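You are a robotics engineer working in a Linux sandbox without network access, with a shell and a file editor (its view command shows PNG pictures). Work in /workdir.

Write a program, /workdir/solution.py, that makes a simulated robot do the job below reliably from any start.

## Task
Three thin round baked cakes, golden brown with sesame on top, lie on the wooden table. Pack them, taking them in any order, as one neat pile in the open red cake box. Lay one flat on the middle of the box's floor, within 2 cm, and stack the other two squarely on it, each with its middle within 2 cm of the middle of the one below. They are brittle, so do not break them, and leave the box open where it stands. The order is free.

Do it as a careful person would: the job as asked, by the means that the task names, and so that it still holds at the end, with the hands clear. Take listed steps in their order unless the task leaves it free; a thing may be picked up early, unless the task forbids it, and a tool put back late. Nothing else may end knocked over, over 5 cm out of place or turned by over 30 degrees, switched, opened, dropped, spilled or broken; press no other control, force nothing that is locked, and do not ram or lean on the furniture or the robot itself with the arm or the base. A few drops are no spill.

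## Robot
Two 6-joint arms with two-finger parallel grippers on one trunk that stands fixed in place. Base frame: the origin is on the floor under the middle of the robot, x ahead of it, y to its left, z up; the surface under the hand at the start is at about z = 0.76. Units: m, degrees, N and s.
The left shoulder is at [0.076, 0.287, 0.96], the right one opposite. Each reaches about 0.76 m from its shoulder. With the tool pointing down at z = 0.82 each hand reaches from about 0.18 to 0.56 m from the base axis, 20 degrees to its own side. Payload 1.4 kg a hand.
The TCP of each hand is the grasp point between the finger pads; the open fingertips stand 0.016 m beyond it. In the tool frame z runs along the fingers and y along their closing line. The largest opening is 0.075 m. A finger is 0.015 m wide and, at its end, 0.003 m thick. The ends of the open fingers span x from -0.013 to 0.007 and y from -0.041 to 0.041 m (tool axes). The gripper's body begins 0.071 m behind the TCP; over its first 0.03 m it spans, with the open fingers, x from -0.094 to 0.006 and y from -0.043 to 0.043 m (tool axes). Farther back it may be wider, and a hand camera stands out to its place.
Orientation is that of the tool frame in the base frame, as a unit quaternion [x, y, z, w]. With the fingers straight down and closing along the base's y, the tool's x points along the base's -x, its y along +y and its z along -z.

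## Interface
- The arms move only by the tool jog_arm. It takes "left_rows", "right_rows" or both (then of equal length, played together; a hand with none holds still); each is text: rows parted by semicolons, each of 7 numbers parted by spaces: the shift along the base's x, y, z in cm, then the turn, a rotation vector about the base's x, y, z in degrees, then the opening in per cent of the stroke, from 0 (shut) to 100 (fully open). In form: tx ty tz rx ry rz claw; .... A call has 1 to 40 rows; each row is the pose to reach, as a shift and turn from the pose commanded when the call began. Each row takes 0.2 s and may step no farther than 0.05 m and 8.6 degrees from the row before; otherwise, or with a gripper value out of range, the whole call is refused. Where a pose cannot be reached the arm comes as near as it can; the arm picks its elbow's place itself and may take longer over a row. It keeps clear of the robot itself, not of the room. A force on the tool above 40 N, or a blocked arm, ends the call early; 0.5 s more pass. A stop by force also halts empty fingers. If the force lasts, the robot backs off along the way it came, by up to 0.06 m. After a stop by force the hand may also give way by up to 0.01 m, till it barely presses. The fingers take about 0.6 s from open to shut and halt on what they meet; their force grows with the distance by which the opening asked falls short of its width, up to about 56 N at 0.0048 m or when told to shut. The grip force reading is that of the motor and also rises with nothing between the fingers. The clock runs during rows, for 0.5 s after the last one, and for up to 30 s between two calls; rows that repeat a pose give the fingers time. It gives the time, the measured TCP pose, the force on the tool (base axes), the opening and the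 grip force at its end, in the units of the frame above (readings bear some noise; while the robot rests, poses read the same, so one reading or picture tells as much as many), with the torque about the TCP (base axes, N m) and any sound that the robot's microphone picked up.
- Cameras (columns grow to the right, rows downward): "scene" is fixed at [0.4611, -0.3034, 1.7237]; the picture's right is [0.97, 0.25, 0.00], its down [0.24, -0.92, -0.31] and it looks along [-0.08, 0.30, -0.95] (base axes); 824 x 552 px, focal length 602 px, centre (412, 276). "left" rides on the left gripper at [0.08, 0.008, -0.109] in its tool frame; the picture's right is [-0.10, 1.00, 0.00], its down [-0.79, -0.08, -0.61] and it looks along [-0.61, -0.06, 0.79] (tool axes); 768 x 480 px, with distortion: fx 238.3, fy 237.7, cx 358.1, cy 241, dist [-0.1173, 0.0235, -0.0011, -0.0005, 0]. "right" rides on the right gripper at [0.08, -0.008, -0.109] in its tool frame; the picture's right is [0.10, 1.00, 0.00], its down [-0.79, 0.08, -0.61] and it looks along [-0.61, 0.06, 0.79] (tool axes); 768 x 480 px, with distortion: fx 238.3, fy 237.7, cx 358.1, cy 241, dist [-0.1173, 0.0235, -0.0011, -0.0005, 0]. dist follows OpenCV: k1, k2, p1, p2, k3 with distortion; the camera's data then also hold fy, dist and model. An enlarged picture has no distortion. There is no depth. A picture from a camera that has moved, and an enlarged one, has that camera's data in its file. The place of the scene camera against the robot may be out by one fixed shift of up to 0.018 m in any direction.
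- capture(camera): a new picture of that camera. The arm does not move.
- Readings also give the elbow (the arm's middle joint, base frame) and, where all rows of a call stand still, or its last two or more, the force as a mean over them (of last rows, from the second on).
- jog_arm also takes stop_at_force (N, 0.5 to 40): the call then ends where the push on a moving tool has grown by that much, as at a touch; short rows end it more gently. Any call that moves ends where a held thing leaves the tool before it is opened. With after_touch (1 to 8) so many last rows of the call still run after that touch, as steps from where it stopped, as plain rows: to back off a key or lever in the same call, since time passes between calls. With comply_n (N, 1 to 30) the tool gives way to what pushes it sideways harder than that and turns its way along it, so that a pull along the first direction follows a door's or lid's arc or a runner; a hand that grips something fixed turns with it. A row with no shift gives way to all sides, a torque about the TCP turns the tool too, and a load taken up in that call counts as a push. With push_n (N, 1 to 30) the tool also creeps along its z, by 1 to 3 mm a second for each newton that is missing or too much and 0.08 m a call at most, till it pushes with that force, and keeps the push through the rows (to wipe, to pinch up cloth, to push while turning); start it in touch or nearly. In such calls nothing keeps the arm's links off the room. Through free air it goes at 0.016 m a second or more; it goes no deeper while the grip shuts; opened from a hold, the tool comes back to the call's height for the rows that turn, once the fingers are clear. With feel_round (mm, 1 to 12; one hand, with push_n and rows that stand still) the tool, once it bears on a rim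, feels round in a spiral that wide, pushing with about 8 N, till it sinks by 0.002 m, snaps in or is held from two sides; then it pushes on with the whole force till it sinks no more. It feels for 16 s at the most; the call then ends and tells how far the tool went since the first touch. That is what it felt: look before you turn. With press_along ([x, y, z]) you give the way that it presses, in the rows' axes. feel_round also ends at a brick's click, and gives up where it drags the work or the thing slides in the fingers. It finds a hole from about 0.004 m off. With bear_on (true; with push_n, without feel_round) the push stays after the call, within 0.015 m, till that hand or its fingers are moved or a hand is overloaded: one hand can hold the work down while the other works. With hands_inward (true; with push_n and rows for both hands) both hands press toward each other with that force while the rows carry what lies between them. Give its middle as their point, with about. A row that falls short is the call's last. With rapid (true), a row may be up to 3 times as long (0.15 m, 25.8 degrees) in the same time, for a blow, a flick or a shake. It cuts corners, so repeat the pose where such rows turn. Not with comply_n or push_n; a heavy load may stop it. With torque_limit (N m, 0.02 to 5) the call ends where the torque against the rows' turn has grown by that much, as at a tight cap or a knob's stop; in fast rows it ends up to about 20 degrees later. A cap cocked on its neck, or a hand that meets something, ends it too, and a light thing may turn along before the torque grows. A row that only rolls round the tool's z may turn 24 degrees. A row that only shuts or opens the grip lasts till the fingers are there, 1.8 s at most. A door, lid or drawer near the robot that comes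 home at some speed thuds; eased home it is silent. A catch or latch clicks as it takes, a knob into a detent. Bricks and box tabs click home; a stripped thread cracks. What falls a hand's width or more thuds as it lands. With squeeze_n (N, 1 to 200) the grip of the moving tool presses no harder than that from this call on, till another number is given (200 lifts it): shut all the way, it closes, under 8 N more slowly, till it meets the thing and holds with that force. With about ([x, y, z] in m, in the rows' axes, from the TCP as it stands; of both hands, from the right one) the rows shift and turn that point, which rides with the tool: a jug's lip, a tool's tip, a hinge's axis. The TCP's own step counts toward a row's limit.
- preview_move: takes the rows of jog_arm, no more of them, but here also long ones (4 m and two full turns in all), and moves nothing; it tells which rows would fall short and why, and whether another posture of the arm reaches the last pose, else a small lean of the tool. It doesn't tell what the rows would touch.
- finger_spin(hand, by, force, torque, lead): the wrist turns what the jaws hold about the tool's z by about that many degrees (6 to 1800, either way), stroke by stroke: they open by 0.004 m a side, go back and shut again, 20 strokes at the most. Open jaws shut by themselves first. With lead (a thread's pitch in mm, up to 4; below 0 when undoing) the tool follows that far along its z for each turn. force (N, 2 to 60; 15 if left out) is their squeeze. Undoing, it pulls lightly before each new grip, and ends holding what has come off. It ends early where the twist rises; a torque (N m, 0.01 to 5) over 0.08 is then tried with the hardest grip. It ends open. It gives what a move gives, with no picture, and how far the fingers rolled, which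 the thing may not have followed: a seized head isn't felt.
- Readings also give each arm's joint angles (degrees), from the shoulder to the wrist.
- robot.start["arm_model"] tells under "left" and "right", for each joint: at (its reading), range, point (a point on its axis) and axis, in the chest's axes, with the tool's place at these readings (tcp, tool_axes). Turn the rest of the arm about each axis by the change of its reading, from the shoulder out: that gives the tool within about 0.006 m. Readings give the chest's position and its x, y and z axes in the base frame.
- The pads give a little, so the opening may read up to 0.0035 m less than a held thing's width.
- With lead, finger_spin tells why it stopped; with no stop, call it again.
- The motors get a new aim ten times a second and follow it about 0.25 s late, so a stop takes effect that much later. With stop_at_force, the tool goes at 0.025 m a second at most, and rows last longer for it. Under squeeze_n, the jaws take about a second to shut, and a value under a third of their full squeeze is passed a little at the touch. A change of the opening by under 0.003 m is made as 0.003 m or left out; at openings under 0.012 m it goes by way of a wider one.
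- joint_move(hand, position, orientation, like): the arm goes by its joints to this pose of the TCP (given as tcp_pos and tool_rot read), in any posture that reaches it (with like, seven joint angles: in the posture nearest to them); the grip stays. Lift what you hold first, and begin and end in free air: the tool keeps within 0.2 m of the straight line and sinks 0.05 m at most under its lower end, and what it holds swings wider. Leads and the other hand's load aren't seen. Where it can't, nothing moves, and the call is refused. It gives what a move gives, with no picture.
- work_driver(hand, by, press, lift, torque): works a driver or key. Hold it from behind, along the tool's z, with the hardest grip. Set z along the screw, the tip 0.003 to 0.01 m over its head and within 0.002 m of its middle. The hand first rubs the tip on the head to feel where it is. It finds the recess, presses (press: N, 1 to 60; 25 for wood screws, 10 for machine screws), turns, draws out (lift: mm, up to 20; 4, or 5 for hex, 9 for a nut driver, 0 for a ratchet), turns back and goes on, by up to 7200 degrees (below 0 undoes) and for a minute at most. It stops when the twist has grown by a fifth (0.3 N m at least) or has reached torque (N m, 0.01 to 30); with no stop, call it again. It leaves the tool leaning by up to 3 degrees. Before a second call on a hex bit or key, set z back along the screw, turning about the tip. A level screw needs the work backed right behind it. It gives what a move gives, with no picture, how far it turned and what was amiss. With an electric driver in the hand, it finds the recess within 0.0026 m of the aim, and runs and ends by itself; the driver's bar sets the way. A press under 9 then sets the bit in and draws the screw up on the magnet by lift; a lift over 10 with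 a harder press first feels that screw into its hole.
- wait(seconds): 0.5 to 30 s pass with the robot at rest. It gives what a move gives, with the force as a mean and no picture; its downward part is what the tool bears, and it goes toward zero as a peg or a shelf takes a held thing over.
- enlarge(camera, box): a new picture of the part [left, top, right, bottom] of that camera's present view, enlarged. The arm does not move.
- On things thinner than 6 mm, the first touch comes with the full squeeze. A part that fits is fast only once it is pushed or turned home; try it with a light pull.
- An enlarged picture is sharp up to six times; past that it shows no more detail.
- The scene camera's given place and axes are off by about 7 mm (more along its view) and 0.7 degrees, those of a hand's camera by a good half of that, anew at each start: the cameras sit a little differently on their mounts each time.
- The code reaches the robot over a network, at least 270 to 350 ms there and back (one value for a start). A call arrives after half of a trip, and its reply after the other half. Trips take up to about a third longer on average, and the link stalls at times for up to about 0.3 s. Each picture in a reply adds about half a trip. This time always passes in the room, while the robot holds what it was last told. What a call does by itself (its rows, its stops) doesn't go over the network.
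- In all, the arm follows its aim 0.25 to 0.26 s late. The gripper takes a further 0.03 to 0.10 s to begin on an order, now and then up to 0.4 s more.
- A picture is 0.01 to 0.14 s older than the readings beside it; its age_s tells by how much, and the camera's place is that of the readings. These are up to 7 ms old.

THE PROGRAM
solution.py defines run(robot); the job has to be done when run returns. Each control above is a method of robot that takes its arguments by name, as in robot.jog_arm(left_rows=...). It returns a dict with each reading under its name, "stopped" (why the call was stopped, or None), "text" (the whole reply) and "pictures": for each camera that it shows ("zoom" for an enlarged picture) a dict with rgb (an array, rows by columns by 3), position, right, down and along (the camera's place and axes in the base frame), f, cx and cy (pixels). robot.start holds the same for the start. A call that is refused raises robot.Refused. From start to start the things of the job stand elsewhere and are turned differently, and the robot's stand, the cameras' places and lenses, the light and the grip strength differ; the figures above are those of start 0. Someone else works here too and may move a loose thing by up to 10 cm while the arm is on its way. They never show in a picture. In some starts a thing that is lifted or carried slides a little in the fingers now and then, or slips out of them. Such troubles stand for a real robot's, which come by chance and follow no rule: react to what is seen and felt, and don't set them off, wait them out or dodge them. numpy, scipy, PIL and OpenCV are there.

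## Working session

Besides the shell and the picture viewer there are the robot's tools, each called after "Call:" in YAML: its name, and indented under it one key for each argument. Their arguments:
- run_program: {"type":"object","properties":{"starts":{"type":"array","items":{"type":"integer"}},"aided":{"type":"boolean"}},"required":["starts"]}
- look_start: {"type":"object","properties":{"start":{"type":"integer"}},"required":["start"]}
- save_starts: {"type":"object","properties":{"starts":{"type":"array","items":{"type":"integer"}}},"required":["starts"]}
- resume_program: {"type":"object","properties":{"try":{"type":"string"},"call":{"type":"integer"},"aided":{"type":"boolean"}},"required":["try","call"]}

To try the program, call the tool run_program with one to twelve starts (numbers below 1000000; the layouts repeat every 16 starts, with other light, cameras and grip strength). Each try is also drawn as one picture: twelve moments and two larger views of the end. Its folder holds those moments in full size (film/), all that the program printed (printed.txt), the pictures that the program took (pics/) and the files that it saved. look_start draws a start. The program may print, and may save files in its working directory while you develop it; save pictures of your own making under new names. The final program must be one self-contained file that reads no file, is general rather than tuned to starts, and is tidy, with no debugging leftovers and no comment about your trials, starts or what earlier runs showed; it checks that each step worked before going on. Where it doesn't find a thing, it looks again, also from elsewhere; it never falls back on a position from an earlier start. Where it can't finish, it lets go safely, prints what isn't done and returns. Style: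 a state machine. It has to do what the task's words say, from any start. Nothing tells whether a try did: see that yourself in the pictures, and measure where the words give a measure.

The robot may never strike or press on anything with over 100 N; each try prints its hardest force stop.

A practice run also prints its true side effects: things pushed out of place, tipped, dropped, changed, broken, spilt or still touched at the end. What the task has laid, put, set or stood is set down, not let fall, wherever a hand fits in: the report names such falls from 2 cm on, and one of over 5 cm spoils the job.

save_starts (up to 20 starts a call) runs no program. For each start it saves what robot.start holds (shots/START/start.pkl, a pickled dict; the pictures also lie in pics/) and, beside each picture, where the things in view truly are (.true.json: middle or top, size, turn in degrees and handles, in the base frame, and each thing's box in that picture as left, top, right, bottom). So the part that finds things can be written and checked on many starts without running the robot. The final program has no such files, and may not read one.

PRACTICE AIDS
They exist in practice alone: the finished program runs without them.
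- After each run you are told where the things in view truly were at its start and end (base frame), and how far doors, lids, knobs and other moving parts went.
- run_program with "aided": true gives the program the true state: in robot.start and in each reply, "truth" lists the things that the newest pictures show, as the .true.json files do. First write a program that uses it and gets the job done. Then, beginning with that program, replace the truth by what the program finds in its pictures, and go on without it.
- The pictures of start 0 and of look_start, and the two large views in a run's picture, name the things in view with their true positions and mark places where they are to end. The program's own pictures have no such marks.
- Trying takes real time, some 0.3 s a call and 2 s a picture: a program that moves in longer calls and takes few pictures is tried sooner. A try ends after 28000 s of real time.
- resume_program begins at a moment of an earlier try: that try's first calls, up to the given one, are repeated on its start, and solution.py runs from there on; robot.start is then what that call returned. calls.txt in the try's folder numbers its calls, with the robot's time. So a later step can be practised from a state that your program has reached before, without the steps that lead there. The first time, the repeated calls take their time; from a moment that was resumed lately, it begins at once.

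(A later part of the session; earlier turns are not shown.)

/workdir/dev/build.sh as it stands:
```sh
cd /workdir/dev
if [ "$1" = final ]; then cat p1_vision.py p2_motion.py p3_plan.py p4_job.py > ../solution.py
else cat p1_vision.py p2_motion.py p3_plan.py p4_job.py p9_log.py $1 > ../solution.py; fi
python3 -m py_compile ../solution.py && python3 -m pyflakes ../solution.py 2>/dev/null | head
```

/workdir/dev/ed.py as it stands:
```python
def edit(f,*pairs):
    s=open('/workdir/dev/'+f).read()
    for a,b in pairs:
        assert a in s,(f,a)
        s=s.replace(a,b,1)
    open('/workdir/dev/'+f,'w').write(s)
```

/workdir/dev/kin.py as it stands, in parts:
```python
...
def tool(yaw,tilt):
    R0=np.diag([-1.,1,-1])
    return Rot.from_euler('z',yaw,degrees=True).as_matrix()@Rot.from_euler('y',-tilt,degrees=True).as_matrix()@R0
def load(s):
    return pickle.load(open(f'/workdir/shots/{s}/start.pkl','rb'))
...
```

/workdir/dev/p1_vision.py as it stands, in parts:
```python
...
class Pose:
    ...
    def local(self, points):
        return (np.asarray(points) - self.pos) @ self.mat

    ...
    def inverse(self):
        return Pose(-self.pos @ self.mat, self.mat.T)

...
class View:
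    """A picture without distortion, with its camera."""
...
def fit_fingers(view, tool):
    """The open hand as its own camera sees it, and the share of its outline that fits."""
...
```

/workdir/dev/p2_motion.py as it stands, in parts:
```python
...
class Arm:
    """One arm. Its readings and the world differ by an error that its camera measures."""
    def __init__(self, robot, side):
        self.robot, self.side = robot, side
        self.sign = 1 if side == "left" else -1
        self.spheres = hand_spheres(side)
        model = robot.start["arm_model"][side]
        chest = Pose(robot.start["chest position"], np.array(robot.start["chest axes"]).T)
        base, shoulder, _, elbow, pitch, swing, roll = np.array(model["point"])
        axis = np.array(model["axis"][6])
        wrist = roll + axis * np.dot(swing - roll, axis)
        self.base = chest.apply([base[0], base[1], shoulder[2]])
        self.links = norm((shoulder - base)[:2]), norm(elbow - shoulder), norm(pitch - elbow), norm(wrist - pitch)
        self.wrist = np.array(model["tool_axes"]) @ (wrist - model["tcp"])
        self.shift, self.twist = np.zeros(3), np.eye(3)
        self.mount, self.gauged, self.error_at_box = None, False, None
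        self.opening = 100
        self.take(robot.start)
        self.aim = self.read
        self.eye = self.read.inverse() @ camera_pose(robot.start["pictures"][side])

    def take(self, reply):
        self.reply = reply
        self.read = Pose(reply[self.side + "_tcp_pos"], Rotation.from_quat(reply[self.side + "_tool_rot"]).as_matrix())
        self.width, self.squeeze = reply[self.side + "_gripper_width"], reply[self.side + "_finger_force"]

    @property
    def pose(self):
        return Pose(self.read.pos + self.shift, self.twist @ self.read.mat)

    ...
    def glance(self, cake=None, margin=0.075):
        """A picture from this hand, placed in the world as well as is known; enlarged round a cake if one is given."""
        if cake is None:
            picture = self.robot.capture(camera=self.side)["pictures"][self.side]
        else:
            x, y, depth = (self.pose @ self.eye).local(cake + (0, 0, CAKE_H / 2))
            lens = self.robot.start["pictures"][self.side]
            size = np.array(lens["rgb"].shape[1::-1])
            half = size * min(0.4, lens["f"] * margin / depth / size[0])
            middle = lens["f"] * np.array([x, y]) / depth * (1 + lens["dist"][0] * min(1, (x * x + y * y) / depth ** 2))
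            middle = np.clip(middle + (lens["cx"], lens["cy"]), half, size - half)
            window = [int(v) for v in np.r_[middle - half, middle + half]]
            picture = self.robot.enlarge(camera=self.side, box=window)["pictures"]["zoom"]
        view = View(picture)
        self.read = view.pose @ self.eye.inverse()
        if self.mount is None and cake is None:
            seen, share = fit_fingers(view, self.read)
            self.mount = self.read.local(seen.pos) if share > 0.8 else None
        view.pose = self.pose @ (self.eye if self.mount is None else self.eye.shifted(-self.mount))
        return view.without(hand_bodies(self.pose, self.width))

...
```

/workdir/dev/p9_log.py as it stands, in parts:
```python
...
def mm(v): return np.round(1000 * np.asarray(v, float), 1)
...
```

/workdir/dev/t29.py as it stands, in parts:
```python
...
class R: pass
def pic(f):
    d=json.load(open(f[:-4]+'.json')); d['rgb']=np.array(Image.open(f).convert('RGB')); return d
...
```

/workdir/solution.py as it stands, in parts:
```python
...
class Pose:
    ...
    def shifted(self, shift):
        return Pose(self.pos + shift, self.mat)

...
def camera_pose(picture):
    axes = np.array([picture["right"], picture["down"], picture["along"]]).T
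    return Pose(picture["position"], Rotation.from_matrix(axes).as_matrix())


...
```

```bash
cd /workdir/dev; cat p4_job.py; cat p9_log.py; cat sumlog.py
```

```text
# ---------------------------------------------------------------- the job

CAKES = 3
ROUNDS = 20          # the job is given up after so many surveys
SQUEEZE = 4.0        # N: enough to carry a cake, too little to mark it
SQUARE = 0.018       # a cake that lies farther than this from its place is laid again
TABLE = np.array([0.55, 0.0]), (0.35, 0.6)   # the middle and the half sizes of the part that is searched

# How far the box may show from where a camera expects it: a shift and a turn.
FROM_ABOVE = np.array([0.02, 0.02, 0.015, 0.012, 0.012, 0.15])
FIRST_LOOK = np.array([0.03, 0.03, 0.03, 0.1, 0.1, 0.1])
NEXT_LOOK = np.array([0.015, 0.015, 0.008, 0.025, 0.025, 0.025])


class Job:
    """A state machine: each state is a method that returns the next state, or None at the end.

    One cake:  survey, plan, (gauge,) approach, straddle, grasp, carry, align, lower, release, inspect.
    Trouble:   withdraw with an empty hand, put_back with a full one; peer and search for what is missing.
    """

    def __init__(self, robot):
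        self.robot = robot
        self.arms = [Arm(robot, "left"), Arm(robot, "right")]
        self.box = self.scene_lift = None
        self.loose = []                   # the feet of the cakes still to be laid
        self.pile = []                    # the feet of the cakes laid, in the box's frame
        self.cleared = []                 # where on the table they lay
        self.tried = {arm: [] for arm in self.arms}
        self.pick = self.place = self.error_at_pick = None
        self.held = None                  # the pose of the cake in the hand, in the tool frame
        self.rounds, self.trouble = 0, "the robot refused its orders"

    def run(self):
        state, refusals = self.survey, 0
        while state and refusals < 5:
            try:
                state = state()
            except self.robot.Refused:
                refusals += 1
                state = self.put_back if self.held else self.withdraw
        if len(self.pile) < CAKES:
            print(f"Not done: {self.trouble}. {len(self.pile)} of {CAKES} cakes lie squarely in the pile.")

    # ------------------------------------------------------------ looking

    def scene(self):
        view = View(self.robot.capture(camera="scene")["pictures"]["scene"])
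        view.pose = view.pose.shifted(UP * (self.scene_lift or 0.0))
        return view

    def locate_box(self, view):
        """Bring the box's place up to date from the scene camera's view. True if the box shows."""
        seen, share = fit_box(view, self.box, self.box, FROM_ABOVE) if self.box else (None, 0.0)
        seen = seen if share > 0.4 else find_box(view, FROM_ABOVE)
        if seen is None:
            return False
        if self.scene_lift is None:
            self.scene_lift = TABLE_Z - seen.pos[2]
            view.pose = view.pose.shifted(UP * self.scene_lift)
        if self.box is None or distance(self.box, on_table(seen)) > 0.008:
            self.set_box(seen)
        return True

    def set_box(self, seen):
        """The box stands here now. An arm that isn't carrying a cake has to be gauged by it anew."""
        self.box = on_table(seen)
        for arm in self.arms:
            arm.gauged = arm.gauged and arm is self.arm and self.held is not None

    def in_box(self, point):
        return np.all(np.abs(self.box.local(point)[:2]) < (BOX_A, BOX_B))

    def cakes_on_table(self, view, spread=level_spread(0.005, 0.002)):
        found = find_cakes(view, TABLE_Z, *TABLE, spread)
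        return [on_table(cake).pos for cake, _ in found if not self.in_box(cake.pos)]

    def unknown(self, cakes):
        return [cake for cake in cakes if all(apart(cake, known) > 0.025 for known in self.loose)]

    def take_bearings(self, view):
        """Correct the arm's error, and the view's place with it, by where the box shows. True if it does."""
        arm = self.arm
        seen, share = refind_box(view, self.box, NEXT_LOOK if arm.gauged else FIRST_LOOK)
        correction = self.box @ seen.inverse()
        hand = correction.apply(arm.pose.pos)
        if share < 0.55 or norm(hand - arm.pose.pos) > (0.035 if arm.gauged else 0.07):
            return False
        arm.shift, arm.twist = hand - arm.read.pos, correction.mat @ arm.twist
        view.pose = correction @ view.pose
        return True

    def clear_of_box(self, view, point):
        return view.without(screens(self.box, view.pose.pos, point + CAKE_H / 2 * UP))

    def sight_cake(self, *spreads):
        """Measure the cake to be taken against the hand. True if it shows."""
        arm, spot = self.arm, self.pick.spot
        view = self.clear_of_box(arm.glance(spot), spot)
        for spread in spreads:
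            cake, share = fit_cake(view, Pose(spot), spread)
            if share > 0.6:
                arm.shift = arm.shift + (spot[2] - cake.pos[2]) * UP
                self.pick = self.pick._replace(spot=np.append(cake.pos[:2], spot[2]))
                return True
        return False

    def read_pile(self):
        """From over the box: find the pile's top, and list as loose what lies amiss in there. True if all is clear."""
        arm, floor = self.arm, self.box.pos + CARD * UP
        wide = arm.glance()
        if not self.take_bearings(wide):
            return False
        axis = self.box.apply(self.pile[-1]) if self.pile else floor
        view = self.clear_of_box(arm.glance(axis, 0.1), axis)
        level, top = find_top(view, axis, floor[2], min(CAKES, len(self.pile) + 1))
        self.loose = [cake for cake in self.loose if not self.in_box(cake)]
        if top is not None:
            del self.pile[level:]
            if apart(top, self.box.apply(self.pile[-1]) if self.pile else floor) < SQUARE:
                self.pile.append(self.box.local(top))
            else:
                self.loose.append(top)
        elif self.pile:
            return False
        if len(self.pile) + len(self.loose) < CAKES:
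            found = find_cakes(self.clear_of_box(wide, floor), floor[2], floor, (0.12, 0.12), level_spread(0.006, 0.002))
            self.loose += self.unknown([np.append(cake.pos[:2], floor[2]) for cake, _ in found
                                        if self.in_box(cake.pos) and (top is None or apart(cake.pos, top) > 0.06)])
        return True

    # ------------------------------------------------------------ moving

    def travel(self, arm, goal, stride):
        route = plan_route(arm, arm.pose, goal, self.box, self.held) if self.box else [goal]
        return route is not None and arm.move(*route, stride=stride, rest=1)

    def park(self, but=None):
        for arm in self.arms:
            home = hand_pose([0.27, arm.sign * 0.52, 1.0], arm.sign * 40, 15)
            if arm is not but and distance(arm.pose, home) > 0.06:
                self.travel(arm, home, 0.035)

    def visit(self, arm, goal):
        """Bring this arm to the goal, with the other one out of its way."""
        self.arm = arm
        self.park(but=arm)
        return self.travel(arm, goal, 0.03)

    def holds(self):
        return self.arm.width > 1.5 * CAKE_R and self.arm.squeeze > 1.5

    def others(self, spot):
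        """The loose cakes but the one at this spot."""
        return [cake for cake in self.loose if apart(cake, spot) > CAKE_R]

    def plan_place(self, arm, tilt):
        """How to lay the next cake: on the floor's middle, or on the pile and a little towards that middle."""
        spot = self.pile[-1] * (0.7, 0.7, 1) + CAKE_H * UP if self.pile else CARD * UP
        outside = [cake for cake in self.loose if not self.in_box(cake)]
        return plan_place(arm, self.box, self.box.apply(spot), tilt, outside, 0.006 if self.pile else 0.01)

    def plan_relay(self, arm, tilt):
        """How to lay a cake, for the other arm, where one lay that has been packed."""
        places = [plan_place(arm, self.box, spot, tilt, self.loose, 0.0) for spot in self.cleared
                  if tilt < PICK_TILT and all(apart(spot, cake) > 3 * CAKE_R for cake in self.loose)]
        return min(places, key=lambda place: place.cost, default=Grip(np.inf, None, 0, tilt))

    def choose(self, way_to_lay):
        """Settle on the best arm, cake and grips for laying a cake that way. True if there are any."""
        cakes, options = [cake for cake in self.loose if self.in_box(cake)] or self.loose, []
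        for arm, tilt in itertools.product(self.arms, TILTS):
            place = way_to_lay(arm, tilt)
            for cake in cakes if np.isfinite(place.cost) else []:
                beside = [foot for foot in map(self.box.apply, self.pile) if apart(foot, cake) > 1.5 * CAKE_R]
                pick_tilt = tilt if self.in_box(cake) else min(tilt, PICK_TILT)
                pick = plan_pick(arm, self.box, cake, pick_tilt, self.others(cake) + beside, self.tried[arm])
                options.append((place.cost + pick.cost + 0.2 * (not arm.gauged), arm, pick, place))
        for cost, arm, pick, place in sorted(options, key=lambda option: option[0])[:15]:
            held = grip_pose(pick).inverse() @ Pose(pick.spot)
            if (np.isfinite(cost) and plan_route(arm, arm.pose, raised(pick, RUN_UP), self.box)
                    and plan_route(arm, raised(pick), raised(place), self.box, held)):
                self.arm, self.pick, self.place = arm, pick, place
                return True
        return False

    def replan_place(self):
        """Fit the way of laying the held cake to what is known by now. True if there is one."""
        places = (self.plan_place(self.arm, tilt) for tilt in TILTS if tilt >= self.place.tilt)
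        place = next((place for place in places if np.isfinite(place.cost)), None)
        self.place = place or self.place
        return place is not None

    def release_pose(self):
        pose = grip_pose(self.place)
        miss = self.place.spot - pose.apply(self.held.pos)
        return pose.shifted([miss[0], miss[1], max(miss[2], -0.003)])

    # ------------------------------------------------------------ states

    def survey(self):
        """Both hands stand back, and the scene camera counts the cakes."""
        self.rounds += 1
        if self.rounds > ROUNDS and len(self.pile) < CAKES:
            return self.give_up("too many tries have failed")
        self.park()
        view = self.scene()
        if not self.locate_box(view):
            self.loose = []
            return self.search
        self.loose = self.cakes_on_table(view)
        return self.plan if len(self.loose) + len(self.pile) == CAKES else self.peer

    def peer(self):
        """The count is wrong: look into the box."""
        places = [(self.plan_place(arm, tilt), arm) for arm in self.arms for tilt in TILTS if arm.gauged]
        for place, arm in sorted(places, key=lambda option: option[0].cost)[:3]:
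            if np.isfinite(place.cost) and self.visit(arm, raised(place, 0.01)) and self.read_pile():
                return self.plan if len(self.loose) + len(self.pile) >= CAKES else self.search
        return self.survey if self.pile else self.search

    def search(self):
        """Look for what is missing with the hands' cameras, from one place after another."""
        for (x, y, inward), arm in itertools.product([(0.3, 0.2, 0), (0.45, 0.36, 35)], self.arms):
            if len(self.loose) + len(self.pile) >= CAKES:
                break
            if not self.visit(arm, hand_pose([x, arm.sign * y, 1.05], -arm.sign * inward, 5)):
                continue
            view = arm.glance()
            if self.box is None or not self.take_bearings(view):
                seen = find_box(view, FIRST_LOOK)
                if seen is None:
                    continue
                self.set_box(seen)
                self.take_bearings(view)
            self.loose += self.unknown(self.cakes_on_table(view, level_spread(0.008, 0.004)))
        if self.box is None:
            return self.give_up("the box is not to be found")
        return self.plan if self.loose or len(self.pile) == CAKES else self.give_up("a cake is not to be found")

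    def plan(self):
        """Choose the cake, the arm and its grips. What lies amiss in the box goes first."""
        if len(self.pile) == CAKES:
            return self.finish
        if self.choose(self.plan_place):
            return self.approach if self.arm.gauged else self.gauge
        for arm in self.arms:
            if not arm.gauged:
                self.arm = arm
                return self.gauge
        return self.approach if self.choose(self.plan_relay) else self.give_up("no arm can bring a cake into the box")

    def gauge(self):
        """Measure the arm's error by the box, and the place of its camera by its fingers."""
        arm = self.arm
        for back, up, aside in [(0.2, 0.17, 0), (0.24, 0.2, 20), (0.24, 0.2, -20)]:
            heading = arm.bearing(self.box.pos) + aside
            if self.visit(arm, hand_pose(self.box.pos - back * ahead(heading) + up * UP, heading, 40)):
                if self.take_bearings(arm.glance()) and arm.mount is not None:
                    arm.gauged, arm.error_at_box = True, (arm.shift, arm.twist)
                    return self.plan
        return self.survey

    def approach(self):
        """Hover over the cake, and see that it and the rest still lie where they did."""
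        arm, box = self.arm, self.box
        self.tried[arm].append(self.pick)
        if not self.visit(arm, raised(self.pick, RUN_UP)):
            return self.survey
        view = self.scene()
        if self.locate_box(view) and (self.box is not box or self.unknown(self.cakes_on_table(view))):
            return self.survey
        self.take_bearings(arm.glance())
        if not self.sight_cake(level_spread(0.007, 0.004), level_spread(0.012, 0.004)):
            return self.survey
        _, gap = room(arm, [grip_pose(self.pick, RUN_UP), grip_pose(self.pick)], box, self.others(self.pick.spot))
        return self.straddle if gap > 0 else self.survey

    def straddle(self):
        """Come down behind the cake and slide the fingers round it, looking before each step."""
        arm = self.arm
        if not arm.move(grip_pose(self.pick, RUN_UP, 0.028), stride=0.015, rest=2):
            return self.withdraw
        walled = self.in_box(self.pick.spot)   # from low down, the box's wall hides such a cake
        for back, up in [(RUN_UP, 0.008), (0.0, 0.005)]:
            if not (self.sight_cake(level_spread(0.004, 0.002)) or walled) or not arm.ease(grip_pose(self.pick, back, up)):
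                return self.withdraw
        if not (self.sight_cake(level_spread(0.003, 0.002)) or walled):
            return self.withdraw
        arm.ease(grip_pose(self.pick), within=(0.003, 0.003, 0.002), tries=2)
        return self.grasp

    def grasp(self):
        """Close gently, and lift only if the fingers stand as wide as the cake's middle."""
        arm = self.arm
        arm.grip(0, squeeze_n=SQUEEZE)
        if not self.holds() or not -0.005 < arm.width - 2 * CAKE_R < 0.003:
            return self.withdraw
        self.held = Pose(arm.pose.local(self.pick.spot) * (1, 0, 1), arm.pose.mat.T)
        self.error_at_pick = arm.shift, arm.twist
        lifted = arm.move(raised(self.pick), stride=0.01)
        if not self.holds():
            return self.withdraw
        return self.carry if lifted else self.put_back

    def carry(self):
        """Bring the cake over its place."""
        arm = self.arm
        packing = self.in_box(self.place.spot)
        self.locate_box(self.scene())
        if packing:
            arm.shift, arm.twist = arm.error_at_box
        arrived = (not packing or self.replan_place()) and self.travel(arm, raised(self.place), 0.02)
        if not self.holds():
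            return self.withdraw
        if not arrived:
            return self.put_back
        return self.align if packing else self.lower

    def align(self):
        """See how the cake sits in the fingers and the hand over the box, and centre it."""
        arm, box = self.arm, self.box
        expected = arm.pose @ self.held
        view = arm.glance(expected.pos)
        cake, share = max((fit_cake(view, expected, np.array([slide, slide, slide, 0.1, 0.1, 0.01]))
                           for slide in (0.004, 0.008)), key=lambda fit: fit[1])
        if share > 0.6:
            self.held = arm.pose.inverse() @ cake
        for _ in range(4):
            if not self.take_bearings(arm.glance().without([(arm.pose @ self.held).apply(CAKE_MESH)])):
                self.locate_box(self.scene())
                return self.put_back if self.box is box else self.carry
            if arm.posture(self.release_pose())[0] < 0:
                self.replan_place()
            miss = arm.miss(self.release_pose()) * (1, 1, 0, 1, 1, 1)
            if norm(miss[:3]) < 0.007 and norm(miss[3:]) < 0.04:
                break
            arm.step(miss, 0.01)
            if not self.holds():
                return self.withdraw
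        arm.error_at_box = arm.shift, arm.twist
        return self.lower

    def lower(self):
        """Set the cake down, ever more slowly. It is let go only where it belongs."""
        arm, goal = self.arm, self.release_pose()
        for height, stride in [(0.024, 0.01), (0.01, 0.006), (-0.003, 0.003)]:
            miss = arm.miss(goal.shifted(height * UP))
            followed = miss[2] > -0.002 or arm.step(miss, stride)
            if not self.holds():
                return self.withdraw
            if not followed:
                break
        if self.place is self.pick or np.all(np.abs(arm.miss(goal)[:3]) < 0.012):
            return self.release
        arm.move(raised(self.place), stride=0.01)
        return self.put_back

    def release(self):
        """Open the fingers and rise straight up."""
        arm = self.arm
        arm.grip(100)
        self.held = None
        self.loose = self.others(self.pick.spot)
        arm.step(np.r_[0.045 * UP, 0, 0, 0], 0.008)
        arm.move(raised(self.place).shifted(0.03 * UP), stride=0.015)
        if not self.in_box(self.place.spot):
            return self.survey
        if not self.in_box(self.pick.spot):
            self.cleared.append(self.pick.spot)
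        return self.inspect

    def inspect(self):
        """Count the cake only if it is seen to lie on its level and in its place."""
        amiss = self.read_pile() and any(self.in_box(cake) for cake in self.loose)
        self.rounds += amiss
        return self.plan if amiss and self.rounds <= ROUNDS else self.survey

    def put_back(self):
        """Lay the held cake down where it was taken, or else on what is under it."""
        arm = self.arm
        if not self.holds():
            return self.withdraw
        arm.shift, arm.twist = self.error_at_pick
        self.place = self.pick
        if self.travel(arm, raised(self.pick), 0.02):
            return self.lower
        arm.move(arm.pose.shifted((TABLE_Z - arm.pose.apply(self.held.pos)[2]) * UP), stride=0.005, stop_at_force=8)
        return self.withdraw

    def withdraw(self):
        """Open the hand and rise clear."""
        arm = self.arm
        arm.grip(100)
        self.held = None
        arm.move(arm.pose.shifted(max(0.0, CARRY_Z + 0.02 - arm.pose.pos[2]) * UP), stride=0.012)
        return self.survey

    def give_up(self, trouble):
        self.trouble = trouble
        return self.finish

    def finish(self):
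        self.park()


def run(robot):
    Job(robot).run()


import pickle, functools, time, traceback
np.set_printoptions(precision=1, suppress=True, linewidth=200)
_log = open('log.txt', 'w', buffering=1)
_n = [0]; _job = [None]; _depth = [0]
def P(*a): print(*a, file=_log)
def mm(v): return np.round(1000 * np.asarray(v, float), 1)
def _wrap(owner, name, after):
    f = owner[name] if isinstance(owner, dict) else getattr(owner, name)
    @functools.wraps(f)
    def g(*a, **k):
        r = f(*a, **k); after(r, *a, **k); return r
    if isinstance(owner, dict): owner[name] = g
    else: setattr(owner, name, g)
def _truth(o):
    tr = o.get('truth')
    if not tr: return ''
    tr = tr['things'] if isinstance(tr, dict) else tr
    return ' '.join('%s/%s' % (mm(t['centre']), t.get('tilt')) for t in tr if t['name'] == 'baked cake')
_off = [None]
def _near(arm):
    tr = arm.reply.get('truth'); job = _job[0]
    if not tr or job.box is None: return ''
    tr = tr['things'] if isinstance(tr, dict) else tr
    for t in tr:
        if t['name'] == 'cake box' and 'top' in t: _off[0] = job.box @ Pose([*t['top'][:2], TABLE_Z], rot_z(t['yaw'])).inverse()
    cs = [(_off[0].apply(t['centre']) - (0, 0, 0.008), t['tilt']) for t in tr if t['name'] == 'baked cake']
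    if not cs or _off[0] is None: return ''
    c, tilt = min(cs, key=lambda c: norm(c[0] - arm.pose.pos))
    return 'true %s/%s' % (mm(c).round().astype(int), tilt) if norm(c - arm.pose.pos) < 0.15 else ''
def _jog(r, arm, aims, rest=0, **options):
    o = arm.reply; s = arm.side
    extra = [l for l in o['text'].split('\n') if l and not l.startswith(('t:', 'left_', 'right_', 'chest', 'left joints', 'right joints', 'truth'))]
    P('  t%.1f %s n%d' % (o['t'], s[0], len(aims)), '' if r else 'FAIL', 'at', mm(arm.pose.pos), 'lag', mm(arm.read.pos - aims[-1].pos), np.degrees(turn_between(aims[-1].mat, arm.read.mat)),
      'F', o[s + '_ft_force'], 'w', arm.width, o[s + '_finger_force'], _near(arm), options or '', [e[:90] for e in extra if not e.startswith('stops so')] or '')
_wrap(Arm, 'jog', _jog)
def _overlay(tag, view, pose, outline, crop):
    pts, n = outline(view, pose); im = view.rgb.astype(np.uint8).copy()
    im[view.hidden > 0] = im[view.hidden > 0] // 2 + np.array([0, 0, 50], np.uint8)
    k = 1; o = np.zeros(2)
    if crop:
        allp = view.project(pose.apply(CAKE_MESH)); c = allp.mean(0); r = np.ptp(allp, axis=0).max() * 0.85; k = 200 / r; o = c - (r, 0.7 * r)
        im = cv2.warpAffine(im, np.array([[k, 0, -k * o[0]], [0, k, -k * o[1]]]), (400, 280), flags=cv2.INTER_CUBIC)
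    if len(pts):
        for u in view.project(pose.apply(pts))[::2]: cv2.circle(im, tuple(np.round(k * (u - o)).astype(int).tolist()), 1, (0, 255, 0), -1)
    _n[0] += 1; name = 'o%03d_%s.jpg' % (_n[0], tag)
    cv2.putText(im, name, (4, 14), 0, 0.5, (255, 255, 0)); cv2.imwrite(name, im[..., ::-1]); return name
def _cake(r, view, pose, spread, *a, **k):
    if _quiet[0]: return
    pickle.dump(dict(state=_job[0].state, rgb=cv2.imencode('.png', view.rgb.astype(np.uint8))[1], hidden=cv2.imencode('.png', view.hidden)[1], cam=(view.pose.pos, view.pose.mat), f=view.f, centre=view.centre,
                     prior=(pose.pos, pose.mat), spread=spread, fit=(r[0].pos, r[0].mat, r[1])), open('c%03d.pkl' % (_n[0] + 1), 'wb'))
    P('    cake', mm(r[0].pos), 'moved', mm(r[0].pos - pose.pos), 'lean %.1f share %.2f' % (r[0].lean, r[1]), 'ses %.3f %.2f' % sesame(view, r[0]), _overlay(_job[0].state, view, r[0], cake_outline, True))
_wrap(globals(), 'fit_cake', _cake)
def _box(r, view, expected, spread):
    P('    box share %.2f' % r[1], 'hand moves', mm(expected.apply(r[0].local(_job[0].arm.pose.pos)) - _job[0].arm.pose.pos), np.degrees(turn_between(r[0].mat, expected.mat)), _overlay('box', view, r[0], box_outline, False))
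_wrap(globals(), 'refind_box', _box)
def _take(r, job, view):
    P('    bearings', r, 'shift', mm(job.arm.shift), 'twist', np.degrees(turn_between(np.eye(3), job.arm.twist)), 'mount', None if job.arm.mount is None else mm(job.arm.mount))
_wrap(Job, 'take_bearings', _take)
def _state(name):
    f = getattr(Job, name)
    def g(self):
        _job[0] = self; self.state = name; P('==', name); t0 = time.process_time()
        try: r = f(self)
        except Exception: P(traceback.format_exc()); raise
        if name in ('survey', 'inspect', 'peer', 'search'): P('   box', self.box and (mm(self.box.pos), round(self.box.heading)), 'loose', [mm(c) for c in self.loose], 'pile', [mm(c) for c in self.pile])
        if name == 'plan' and self.pick: P('   cpu %.1f' % (time.process_time() - t0), self.arm.side, *['%.2f %s hd %.0f tilt %d |' % (g.cost, mm(g.spot), g.heading, g.tilt) for g in (self.pick, self.place)])
        if name in ('grasp', 'align') and self.held: P('   held', mm(self.held.pos), 'place', mm(self.place.spot), self.place.tilt)
        if name == 'lower' and self.held: P('   final miss', mm(self.arm.miss(self.release_pose())[:3]))
        return r
    setattr(Job, name, g)
for _s in 'survey peer search plan gauge approach straddle grasp carry align lower release inspect put_back withdraw finish'.split(): _state(_s)
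_quiet = [0]
_fc = find_cakes
def find_cakes(view, *a):
    _quiet[0] += 1; r = _fc(view, *a); _quiet[0] -= 1
    P('    found at', mm(a[0]), [(mm(c.pos), round(float(s), 2)) for c, s in r]); return r
import sys,re,glob
for run in sorted(glob.glob('/workdir/runs/%s_start*'%sys.argv[1]),key=lambda r:int(r.split('start')[1])):
    L=open(run+'/log.txt').read().split('\n'); out=[]
    for l in L:
        if l.startswith('=='): out.append(l[3:7])
        elif 'FAIL' in l: out.append('!FAIL(%s %s)'%(l.split()[0],'left' if 'left the tool' in l else 'force' if 'force' in l else ''))
        elif 'cpu' in l: out.append('['+l.split()[2][0]+re.findall(r'tilt (\d+)',l)[-1]+']')
        elif 'share' in l:
            sh=float(re.search(r'share ([\d.]+)',l).group(1))
            if sh<0.7 and 'inspect' not in l.split()[-1]: out.append('(%s %.2f %s)'%(l.split()[0],sh,l.split()[-1][:4]))
    s=' '.join(out)
    s=re.sub(r'appr stra gras carr alig lowe rele insp surv','OK',s); s=s.replace('plan ','')
    print(run.split('_')[-1],s)
```

```bash
cd /workdir/dev; cat t29.py; cat kin.py | head -30; ls ../runs | tail -20; ls ../runs/018_start14 | head -30; ls ../runs/018_start14/pics | head
```

```text
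exec(''.join(open(f).read() for f in('p1_vision.py','p2_motion.py')))
import json,glob,sys
from PIL import Image
from kin import load
np.set_printoptions(precision=1,suppress=True,linewidth=200)
class R: pass
def pic(f):
    d=json.load(open(f[:-4]+'.json')); d['rgb']=np.array(Image.open(f).convert('RGB')); return d
if __name__=='__main__':
    r=R(); r.start=load(14); a=Arm(r,'right'); ims=[]
    for f in sorted(glob.glob('../runs/018_start14/pics/*right.png'))[:6]:
        v=View(pic(f)); tool=v.pose@a.eye.inverse(); seen,sh=fit_fingers(v,tool); print(f,sh,1000*tool.local(seen.pos))
        im=v.rgb.astype(np.uint8).copy(); im=cv2.resize(im,None,fx=2,fy=2,interpolation=cv2.INTER_CUBIC)
        px=v.project(seen.apply(finger_outline(v,seen)[0]))
        for u in px: cv2.circle(im,tuple(np.round(2*u+.5).astype(int).tolist()),1,(0,255,0),-1)
        c=(2*px.mean(0)).astype(int); ims.append(im[c[1]-100:c[1]+100,c[0]-220:c[0]+220])
    while len(ims)%3: ims.append(ims[0]*0)
    Image.fromarray(np.vstack([np.hstack(ims[i:i+3]) for i in range(0,len(ims),3)])).save('/tmp/m.png')
import numpy as np, pickle, json
from scipy.spatial.transform import Rotation as Rot
J=[0,1,3,4,5,6]
class Arm:
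    def __init__(s,start,side):
        m=start['arm_model'][side]
        C=np.array(start['chest axes']).T; c=np.array(start['chest position'])
        s.at=np.radians(np.array(m['at'])[J]); s.rng=np.radians(np.array(m['range'])[J])
        s.pt=np.array(m['point'])[J]@C.T+c; ax=np.array(m['axis'])[J]@C.T; s.ax=ax/np.linalg.norm(ax,axis=1)[:,None]
        s.tcp=C@np.array(m['tcp'])+c; s.R=Rot.from_matrix(C@np.array(m['tool_axes']).T).as_matrix()
    def fk(s,q,full=False):
        R=np.eye(3); t=np.zeros(3); P=[];A=[]
        for i in range(6):
            P.append(R@s.pt[i]+t); A.append(R@s.ax[i])
            Q=Rot.from_rotvec(s.ax[i]*(q[i]-s.at[i])).as_matrix()
            t=t+R@(s.pt[i]-Q@s.pt[i]); R=R@Q
        p=R@s.tcp+t; Rt=R@s.R
        if full: return p,Rt,np.array(P),np.array(A)
        return p,Rt
    def ik(s,p,R,q0=None,it=80):
        q=(s.at if q0 is None else q0).copy()
        for _ in range(it):
            pp,RR,P,A=s.fk(q,True)
            e=np.r_[p-pp,0.2*Rot.from_matrix(R@RR.T).as_rotvec()]
            if np.linalg.norm(e)<1e-5: break
            Jm=np.vstack([np.cross(A,pp-P).T,0.2*A.T])
            dq=Jm.T@np.linalg.solve(Jm@Jm.T+1e-4*np.eye(6),e)
            dq*=min(1,0.3/np.abs(dq).max())
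            q=np.clip(q+dq,s.rng[:,0],s.rng[:,1]); q[2]=max(q[2],np.radians(15))
        return q,np.linalg.norm(e)
015_start11
015_start12
015_start14
015_start15
015_start3
015_start5
015_start8
016_start1
017_start0
017_start11
017_start12
017_start13
017_start6
017_start7
017_start8
018_start13
018_start14
018_start2
018_start6
018_start7
c003.pkl
c004.pkl
c005.pkl
c006.pkl
c007.pkl
c008.pkl
c011.pkl
c013.pkl
c014.pkl
c015.pkl
c016.pkl
c017.pkl
c018.pkl
c021.pkl
c022.pkl
c028.pkl
c029.pkl
c030.pkl
c031.pkl
c033.pkl
c034.pkl
c035.pkl
c036.pkl
c037.pkl
c038.pkl
c041.pkl
c042.pkl
c043.pkl
calls.txt
film
000_left.json
000_left.png
000_right.json
000_right.png
000_scene.json
000_scene.png
004_scene.json
004_scene.png
007_left.json
007_left.png
```

```bash
cd /workdir/dev; cat > t30.py <<'EOF'
exec(''.join(open(f).read() for f in('p1_vision.py','p2_motion.py')))
import json,glob,sys
from t29 import pic,R
from kin import load
np.set_printoptions(precision=1,suppress=True,linewidth=200)
# start pictures
for s in range(0,56):
    r=R(); r.start=load(s); out=[]
    for side in('left','right'):
        a=Arm(r,side); v=View(r.start['pictures'][side]); tool=v.pose@a.eye.inverse(); seen,sh=fit_fingers(v,tool)
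        out.append('%.2f %s'%(sh,1000*tool.local(seen.pos)))
    print(s,*out,sep='  |  ')
EOF
python3 t30.py
```

```text
0  |  1.00 [-2.6 -2.9  6.1]  |  1.00 [ 0.7 -0.7  2.7]
1  |  0.95 [ 2.7 -1.  -1.4]  |  0.88 [ 2.7 -2.3 -2.9]
2  |  0.95 [-2.7  4.5 -3.1]  |  1.00 [ 0.1  3.9 -0.3]
3  |  0.97 [ 3.5 -6.1  5.9]  |  1.00 [-1.4  1.3  2.6]
4  |  0.90 [ 2.2 -0.7 -0.4]  |  1.00 [ 4.4 -0.6 -2.6]
5  |  1.00 [-1.6 -3.   2. ]  |  0.94 [ 5.4  0.8 -2.1]
6  |  1.00 [-1.4 -0.3  8.5]  |  1.00 [ 0.1  1.5 -4.7]
7  |  1.00 [ 1.5 -4.8  0.5]  |  1.00 [-1.1  3.2 -3.1]
8  |  1.00 [ 0.3 -3.   2.1]  |  1.00 [-1.9 -0.6  1.1]
9  |  1.00 [ 1.4 -0.8 -1.1]  |  0.90 [-3.4  4.3 -1.5]
10  |  1.00 [ 0.6  0.2 -0.5]  |  1.00 [1.4 2.5 6. ]
11  |  1.00 [-9.3  0.5  2.7]  |  1.00 [-2.3  4.8 -5.9]
12  |  1.00 [-2.2 -1.2  8. ]  |  1.00 [-7.   0.2  4. ]
13  |  1.00 [ 2.1 -0.7  2.7]  |  1.00 [ 0.3  1.  -3.6]
14  |  0.96 [ 4.9 -1.1 -2.1]  |  0.55 [-2.4  5.4 -0.5]
15  |  0.99 [ 1.6 -1.6  2.6]  |  0.85 [-0.2  3.5 -4. ]
16  |  1.00 [ 1.4 -3.6  1.7]  |  0.96 [ 0.7  0.9 -4.7]
17  |  0.95 [ 3.1 -1.  -6.8]  |  1.00 [ 7.7 -2.  -4.5]
18  |  1.00 [ 1.7 -0.4 -0.9]  |  1.00 [-3.6 -0.1  2.8]
19  |  0.90 [-1.3 -0.9  0.6]  |  1.00 [0.6 0.2 1.8]
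20  |  0.96 [ 0.8  2.  -2.1]  |  1.00 [-3.7  0.2  1.3]
21  |  1.00 [-2.2 -2.3  2.8]  |  0.97 [0.4 5.1 2.3]
22  |  1.00 [ 2.5  2.5 -4.8]  |  1.00 [-5.4  3.7  3.8]
23  |  1.00 [ 3.8 -1.6  0.1]  |  1.00 [-4.9  0.5  5.3]
24  |  0.95 [-2.5 -0.3  5.4]  |  0.97 [-3.8  2.3 -2.5]
25  |  1.00 [ 0.9  1.9 -1.2]  |  1.00 [-1.4 -1.1 -5. ]
26  |  1.00 [-0.3  0.2  1.1]  |  1.00 [-3.8 -2.4 -5.1]
27  |  0.87 [-0.4  1.1  0.2]  |  0.97 [1.2 6.2 3.3]
28  |  0.96 [-1.9 -1.7  0.3]  |  1.00 [-5.2 -1.1  1.7]
29  |  1.00 [ 5.9  2.2 -3.1]  |  1.00 [-1.3  1.6 -5.4]
30  |  0.94 [ 5.9 -0.8 -4.6]  |  0.72 [-1.3  0.3 -0.9]
31  |  0.99 [ 3.3  2.1 -0.8]  |  1.00 [-3.7  3.7 -1.1]
32  |  1.00 [ 6.9  0.5 -4.6]  |  1.00 [-4.2 -1.4 -1.8]
33  |  0.96 [ 4.1 -2.8 -2.9]  |  0.77 [-0.8 -0.1 -2.8]
34  |  1.00 [ 3.4 -2.2 -4.8]  |  1.00 [-1.7  2.1  5.1]
35  |  0.96 [-1.4  0.9  8.1]  |  1.00 [-0.9 -5.5  8.3]
36  |  0.92 [ 6.4 -2.8 -3.7]  |  1.00 [-2.3  3.9  1.8]
37  |  0.95 [ 5.3  0.5 -6.4]  |  0.96 [-4.5  1.   6.2]
38  |  1.00 [-1.8 -1.1  0.2]  |  1.00 [-2.5  5.2  7.8]
39  |  1.00 [-0.5 -1.1  6.1]  |  1.00 [-0.6 -2.9 -2.9]
40  |  0.95 [-4.  -1.3  4.7]  |  1.00 [2.  2.5 0.3]
41  |  1.00 [ 0.1 -1.1 -0.9]  |  1.00 [ 4.5 -0.5  0.9]
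42  |  1.00 [-5.2 -0.9  6.9]  |  1.00 [-0.2  3.5  2.5]
43  |  0.95 [ 6.2  3.9 -3.2]  |  1.00 [-2.7  1.8  3.4]
44  |  1.00 [ 7.4 -1.3 -9. ]  |  1.00 [-0.7  2.1 -0.4]
45  |  0.96 [-3.6 -1.8  2.8]  |  1.00 [ 3.1  0.6 -0.6]
46  |  1.00 [ 3.8 -2.2  4. ]  |  0.74 [ 3.9 -1.9 -6.4]
47  |  1.00 [-1.7  1.5  2.9]  |  1.00 [-2.2  1.4  5. ]
48  |  0.86 [-0.4  1.3 -0.3]  |  0.94 [ 1.2 -1.1 -3.1]
49  |  0.95 [ 0.  -0.5  6.3]  |  0.88 [-2.2  3.9  3. ]
50  |  1.00 [-3.   0.4  6.9]  |  1.00 [-1.1 -1.7 -5.4]
51  |  0.96 [-1.1 -1.  -3. ]  |  1.00 [0.1 1.6 5.2]
52  |  0.97 [-1.  -1.   1.8]  |  1.00 [-5.6 -2.8  1.4]
53  |  1.00 [0.3 0.4 5.9]  |  0.53 [1.2 6.7 2.9]
54  |  1.00 [ 6.2 -1.6 -2.4]  |  0.91 [-9.1  0.3  0.2]
55  |  1.00 [-2.9 -0.9  5.3]  |  1.00 [-5.8  2.1  7.2]
```

```bash
cd /workdir/dev; cat > t31.py <<'EOF'
exec(''.join(open(f).read() for f in('p1_vision.py','p2_motion.py')))
import json,glob,sys
from t29 import pic,R
from kin import load
np.set_printoptions(precision=1,suppress=True,linewidth=200)
for run in sorted(glob.glob('../runs/01[4578]_start*')):
    s=int(run.split('start')[1]); r=R(); r.start=load(s)
    for side in('left','right'):
        a=Arm(r,side); fs=sorted(glob.glob(run+'/pics/*_%s.png'%side))[:4]
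        if len(fs)<2: continue
        out=[]
        for f in fs[:3]:
            v=View(pic(f)); tool=v.pose@a.eye.inverse(); seen,sh=fit_fingers(v,tool); out.append('%.2f %s'%(sh,1000*tool.local(seen.pos)))
        print(run[8:],side[0],*out,sep=' | ')
EOF
python3 t31.py
```

```text
014_start1 | l | 0.95 [ 2.7 -1.  -1.4] | 1.00 [ 2.8 -1.  -1.6] | 1.00 [ 2.7 -1.  -1.2]
014_start10 | l | 1.00 [ 0.6  0.2 -0.5] | 1.00 [ 0.6  0.1 -0.5] | 1.00 [ 0.5  0.2 -0.1]
014_start11 | r | 1.00 [-2.3  4.8 -5.9] | 1.00 [-2.3  4.8 -6. ] | 1.00 [-2.2  4.8 -5.8]
014_start13 | r | 1.00 [ 0.3  1.  -3.6] | 1.00 [ 0.3  1.  -3.3] | 0.94 [ 0.3  1.  -3.3]
014_start14 | l | 0.96 [ 4.9 -1.1 -2.1] | 1.00 [ 5.1 -1.1 -2.2] | 1.00 [ 4.9 -1.  -1.8]
014_start8 | l | 1.00 [ 0.3 -3.   2.1] | 0.97 [ 0.4 -2.9  1.8] | 1.00 [ 0.4 -2.9  2. ]
014_start8 | r | 1.00 [-1.9 -0.6  1.1] | 1.00 [-1.8 -0.6  1. ] | 0.97 [-1.8 -0.6  0.9]
015_start0 | l | 1.00 [-2.6 -2.9  6.1] | 0.95 [-2.4 -2.9  5.6] | 1.00 [-2.7 -2.9  6.4]
015_start0 | r | 1.00 [ 0.7 -0.7  2.7] | 1.00 [ 0.7 -0.7  2.4] | 1.00 [ 0.6 -0.7  2.7]
015_start1 | l | 0.95 [ 2.7 -1.  -1.4] | 1.00 [ 2.8 -1.  -1.6] | 1.00 [ 2.7 -1.1 -1.2]
015_start10 | l | 1.00 [ 0.6  0.2 -0.5] | 1.00 [ 0.6  0.1 -0.5] | 1.00 [ 0.5  0.2 -0.1]
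015_start11 | l | 1.00 [-9.3  0.5  2.7] | 1.00 [-9.3  0.4  2.5] | 1.00 [-9.3  0.4  2.4]
015_start11 | r | 1.00 [-2.3  4.8 -5.9] | 1.00 [-2.2  4.8 -5.9] | 0.94 [-2.3  4.9 -5.9]
015_start12 | r | 1.00 [-7.   0.2  4. ] | 1.00 [-6.9  0.2  3.6] | 0.67 [-6.9  0.1  3.8]
015_start14 | l | 0.96 [ 4.9 -1.1 -2.1] | 1.00 [ 5.1 -1.1 -2.2] | 1.00 [ 5.  -1.  -1.9]
015_start15 | l | 0.99 [ 1.6 -1.6  2.6] | 1.00 [ 1.6 -1.7  2.5] | 1.00 [ 1.5 -1.7  2.4]
015_start15 | r | 0.85 [-0.2  3.5 -4. ] | 1.00 [-0.3  3.5 -4. ] | 0.71 [-0.3  3.5 -3.9]
015_start3 | l | 0.97 [ 3.5 -6.1  5.9] | 1.00 [ 3.6 -5.9  5.6] | 0.91 [ 3.5 -6.   6. ]
015_start5 | l | 1.00 [-1.6 -3.   2. ] | 0.96 [-1.6 -2.9  1.8] | 1.00 [-1.5 -3.   1.9]
015_start5 | r | 0.94 [ 5.4  0.8 -2.1] | 0.87 [ 5.4  0.8 -1.9] | 0.71 [ 5.4  0.7 -1.6]
015_start8 | l | 1.00 [ 0.3 -3.   2.1] | 1.00 [ 0.4 -2.9  1.9] | 1.00 [ 0.4 -2.9  2. ]
015_start8 | r | 1.00 [-1.9 -0.6  1.1] | 1.00 [-1.7 -0.6  0.9] | 1.00 [-1.8 -0.6  1. ]
017_start0 | l | 1.00 [-2.6 -2.9  6.1] | 0.95 [-2.4 -2.9  5.6] | 1.00 [-2.7 -2.9  6.4]
017_start0 | r | 1.00 [ 0.7 -0.7  2.7] | 0.99 [ 0.7 -0.7  2.5] | 0.81 [ 0.7 -0.5  3. ]
017_start11 | l | 1.00 [-9.3  0.5  2.7] | 1.00 [-9.3  0.4  2.5] | 1.00 [-9.3  0.4  2.4]
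017_start11 | r | 1.00 [-2.3  4.8 -5.9] | 1.00 [-2.2  4.8 -6. ] | 1.00 [-2.3  4.8 -5.8]
017_start12 | r | 1.00 [-7.   0.2  4. ] | 1.00 [-6.9  0.2  3.7] | 0.67 [-6.9  0.1  3.8]
017_start13 | l | 1.00 [ 2.1 -0.7  2.7] | 1.00 [ 2.3 -0.7  2.6]
017_start13 | r | 1.00 [ 0.3  1.  -3.6] | 1.00 [ 0.3  1.  -3.3] | 0.86 [ 0.3  1.  -3. ]
017_start6 | l | 1.00 [-1.4 -0.3  8.5] | 1.00 [-1.6 -0.3  8.1] | 0.99 [-1.5 -0.3  8.9]
017_start6 | r | 1.00 [ 0.1  1.5 -4.7] | 0.96 [ 0.1  1.5 -4.5]
017_start7 | l | 1.00 [ 1.5 -4.8  0.5] | 1.00 [ 1.5 -4.8  0.2] | 1.00 [ 1.5 -4.8  0.7]
017_start7 | r | 1.00 [-1.1  3.2 -3.1] | 0.69 [-1.   3.2 -2.7] | 0.73 [-1.   3.2 -2.8]
017_start8 | l | 1.00 [ 0.3 -3.   2.1] | 1.00 [ 0.4 -2.9  1.8] | 1.00 [ 0.4 -2.9  1.9]
017_start8 | r | 1.00 [-1.9 -0.6  1.1] | 1.00 [-1.7 -0.6  0.9] | 0.97 [-1.8 -0.6  0.9]
018_start13 | r | 1.00 [ 0.3  1.  -3.6] | 1.00 [ 0.3  1.  -3.3] | 0.91 [ 0.4  1.  -3.2]
018_start14 | l | 0.96 [ 4.9 -1.1 -2.1] | 1.00 [ 5.1 -1.1 -2.2] | 1.00 [ 4.9 -1.  -1.8]
018_start14 | r | 0.55 [-2.4  5.4 -0.5] | 0.76 [-2.2  5.5 -1.3] | 0.71 [-2.4  5.4 -1.4]
018_start2 | l | 0.95 [-2.7  4.5 -3.1] | 1.00 [-2.5  4.4 -2.8] | 1.00 [-2.5  4.4 -2.9]
018_start2 | r | 1.00 [ 0.1  3.9 -0.3] | 1.00 [0.1 4.  0.1] | 1.00 [0.1 4.  0.3]
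018_start6 | l | 1.00 [-1.4 -0.3  8.5] | 1.00 [-1.6 -0.3  8.2] | 1.00 [-1.5 -0.3  8.9]
018_start7 | l | 1.00 [ 1.5 -4.8  0.5] | 1.00 [ 1.5 -4.8  0.2] | 1.00 [ 1.5 -4.8  0.7]
018_start7 | r | 1.00 [-1.1  3.2 -3.1] | 0.69 [-1.   3.2 -2.7] | 0.69 [-1.   3.2 -3. ]
```

```bash
cd /workdir/dev; python3 - <<'EOF'
from ed import edit
edit('p2_motion.py',
("""        self.mount, self.gauged, self.error_at_box = None, False, None
""","""        self.gauged, self.error_at_box = False, None
        self.mount, self.mount_share = np.zeros(3), 0.0
"""),
("""        self.eye = self.read.inverse() @ camera_pose(robot.start["pictures"][side])
""","""        self.eye = self.read.inverse() @ camera_pose(robot.start["pictures"][side])
        self.fit_mount(View(robot.start["pictures"][side]))

    def fit_mount(self, view):
        \"\"\"Measure by the open fingers in its picture how far the camera sits off its place. The best fit counts.\"\"\"
        seen, share = fit_fingers(view, self.read)
        if share > max(0.5, self.mount_share):
            self.mount, self.mount_share = self.read.local(seen.pos), share
"""),
("""        if self.mount is None and cake is None:
            seen, share = fit_fingers(view, self.read)
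            self.mount = self.read.local(seen.pos) if share > 0.8 else None
        view.pose = self.pose @ (self.eye if self.mount is None else self.eye.shifted(-self.mount))
""","""        if not self.gauged and cake is None:
            self.fit_mount(view)
        view.pose = self.pose @ self.eye.shifted(-self.mount)
"""))
edit('p4_job.py',("and arm.mount is not None:","and arm.mount_share:"))
edit('p9_log.py',("None if job.arm.mount is None else mm(job.arm.mount))","mm(job.arm.mount), round(float(job.arm.mount_share), 2))"))
EOF
sh build.sh; tail -5 ../solution.py
```

```text
_quiet = [0]
_fc = find_cakes
def find_cakes(view, *a):
    _quiet[0] += 1; r = _fc(view, *a); _quiet[0] -= 1
    P('    found at', mm(a[0]), [(mm(c.pos), round(float(s), 2)) for c, s in r]); return r
```

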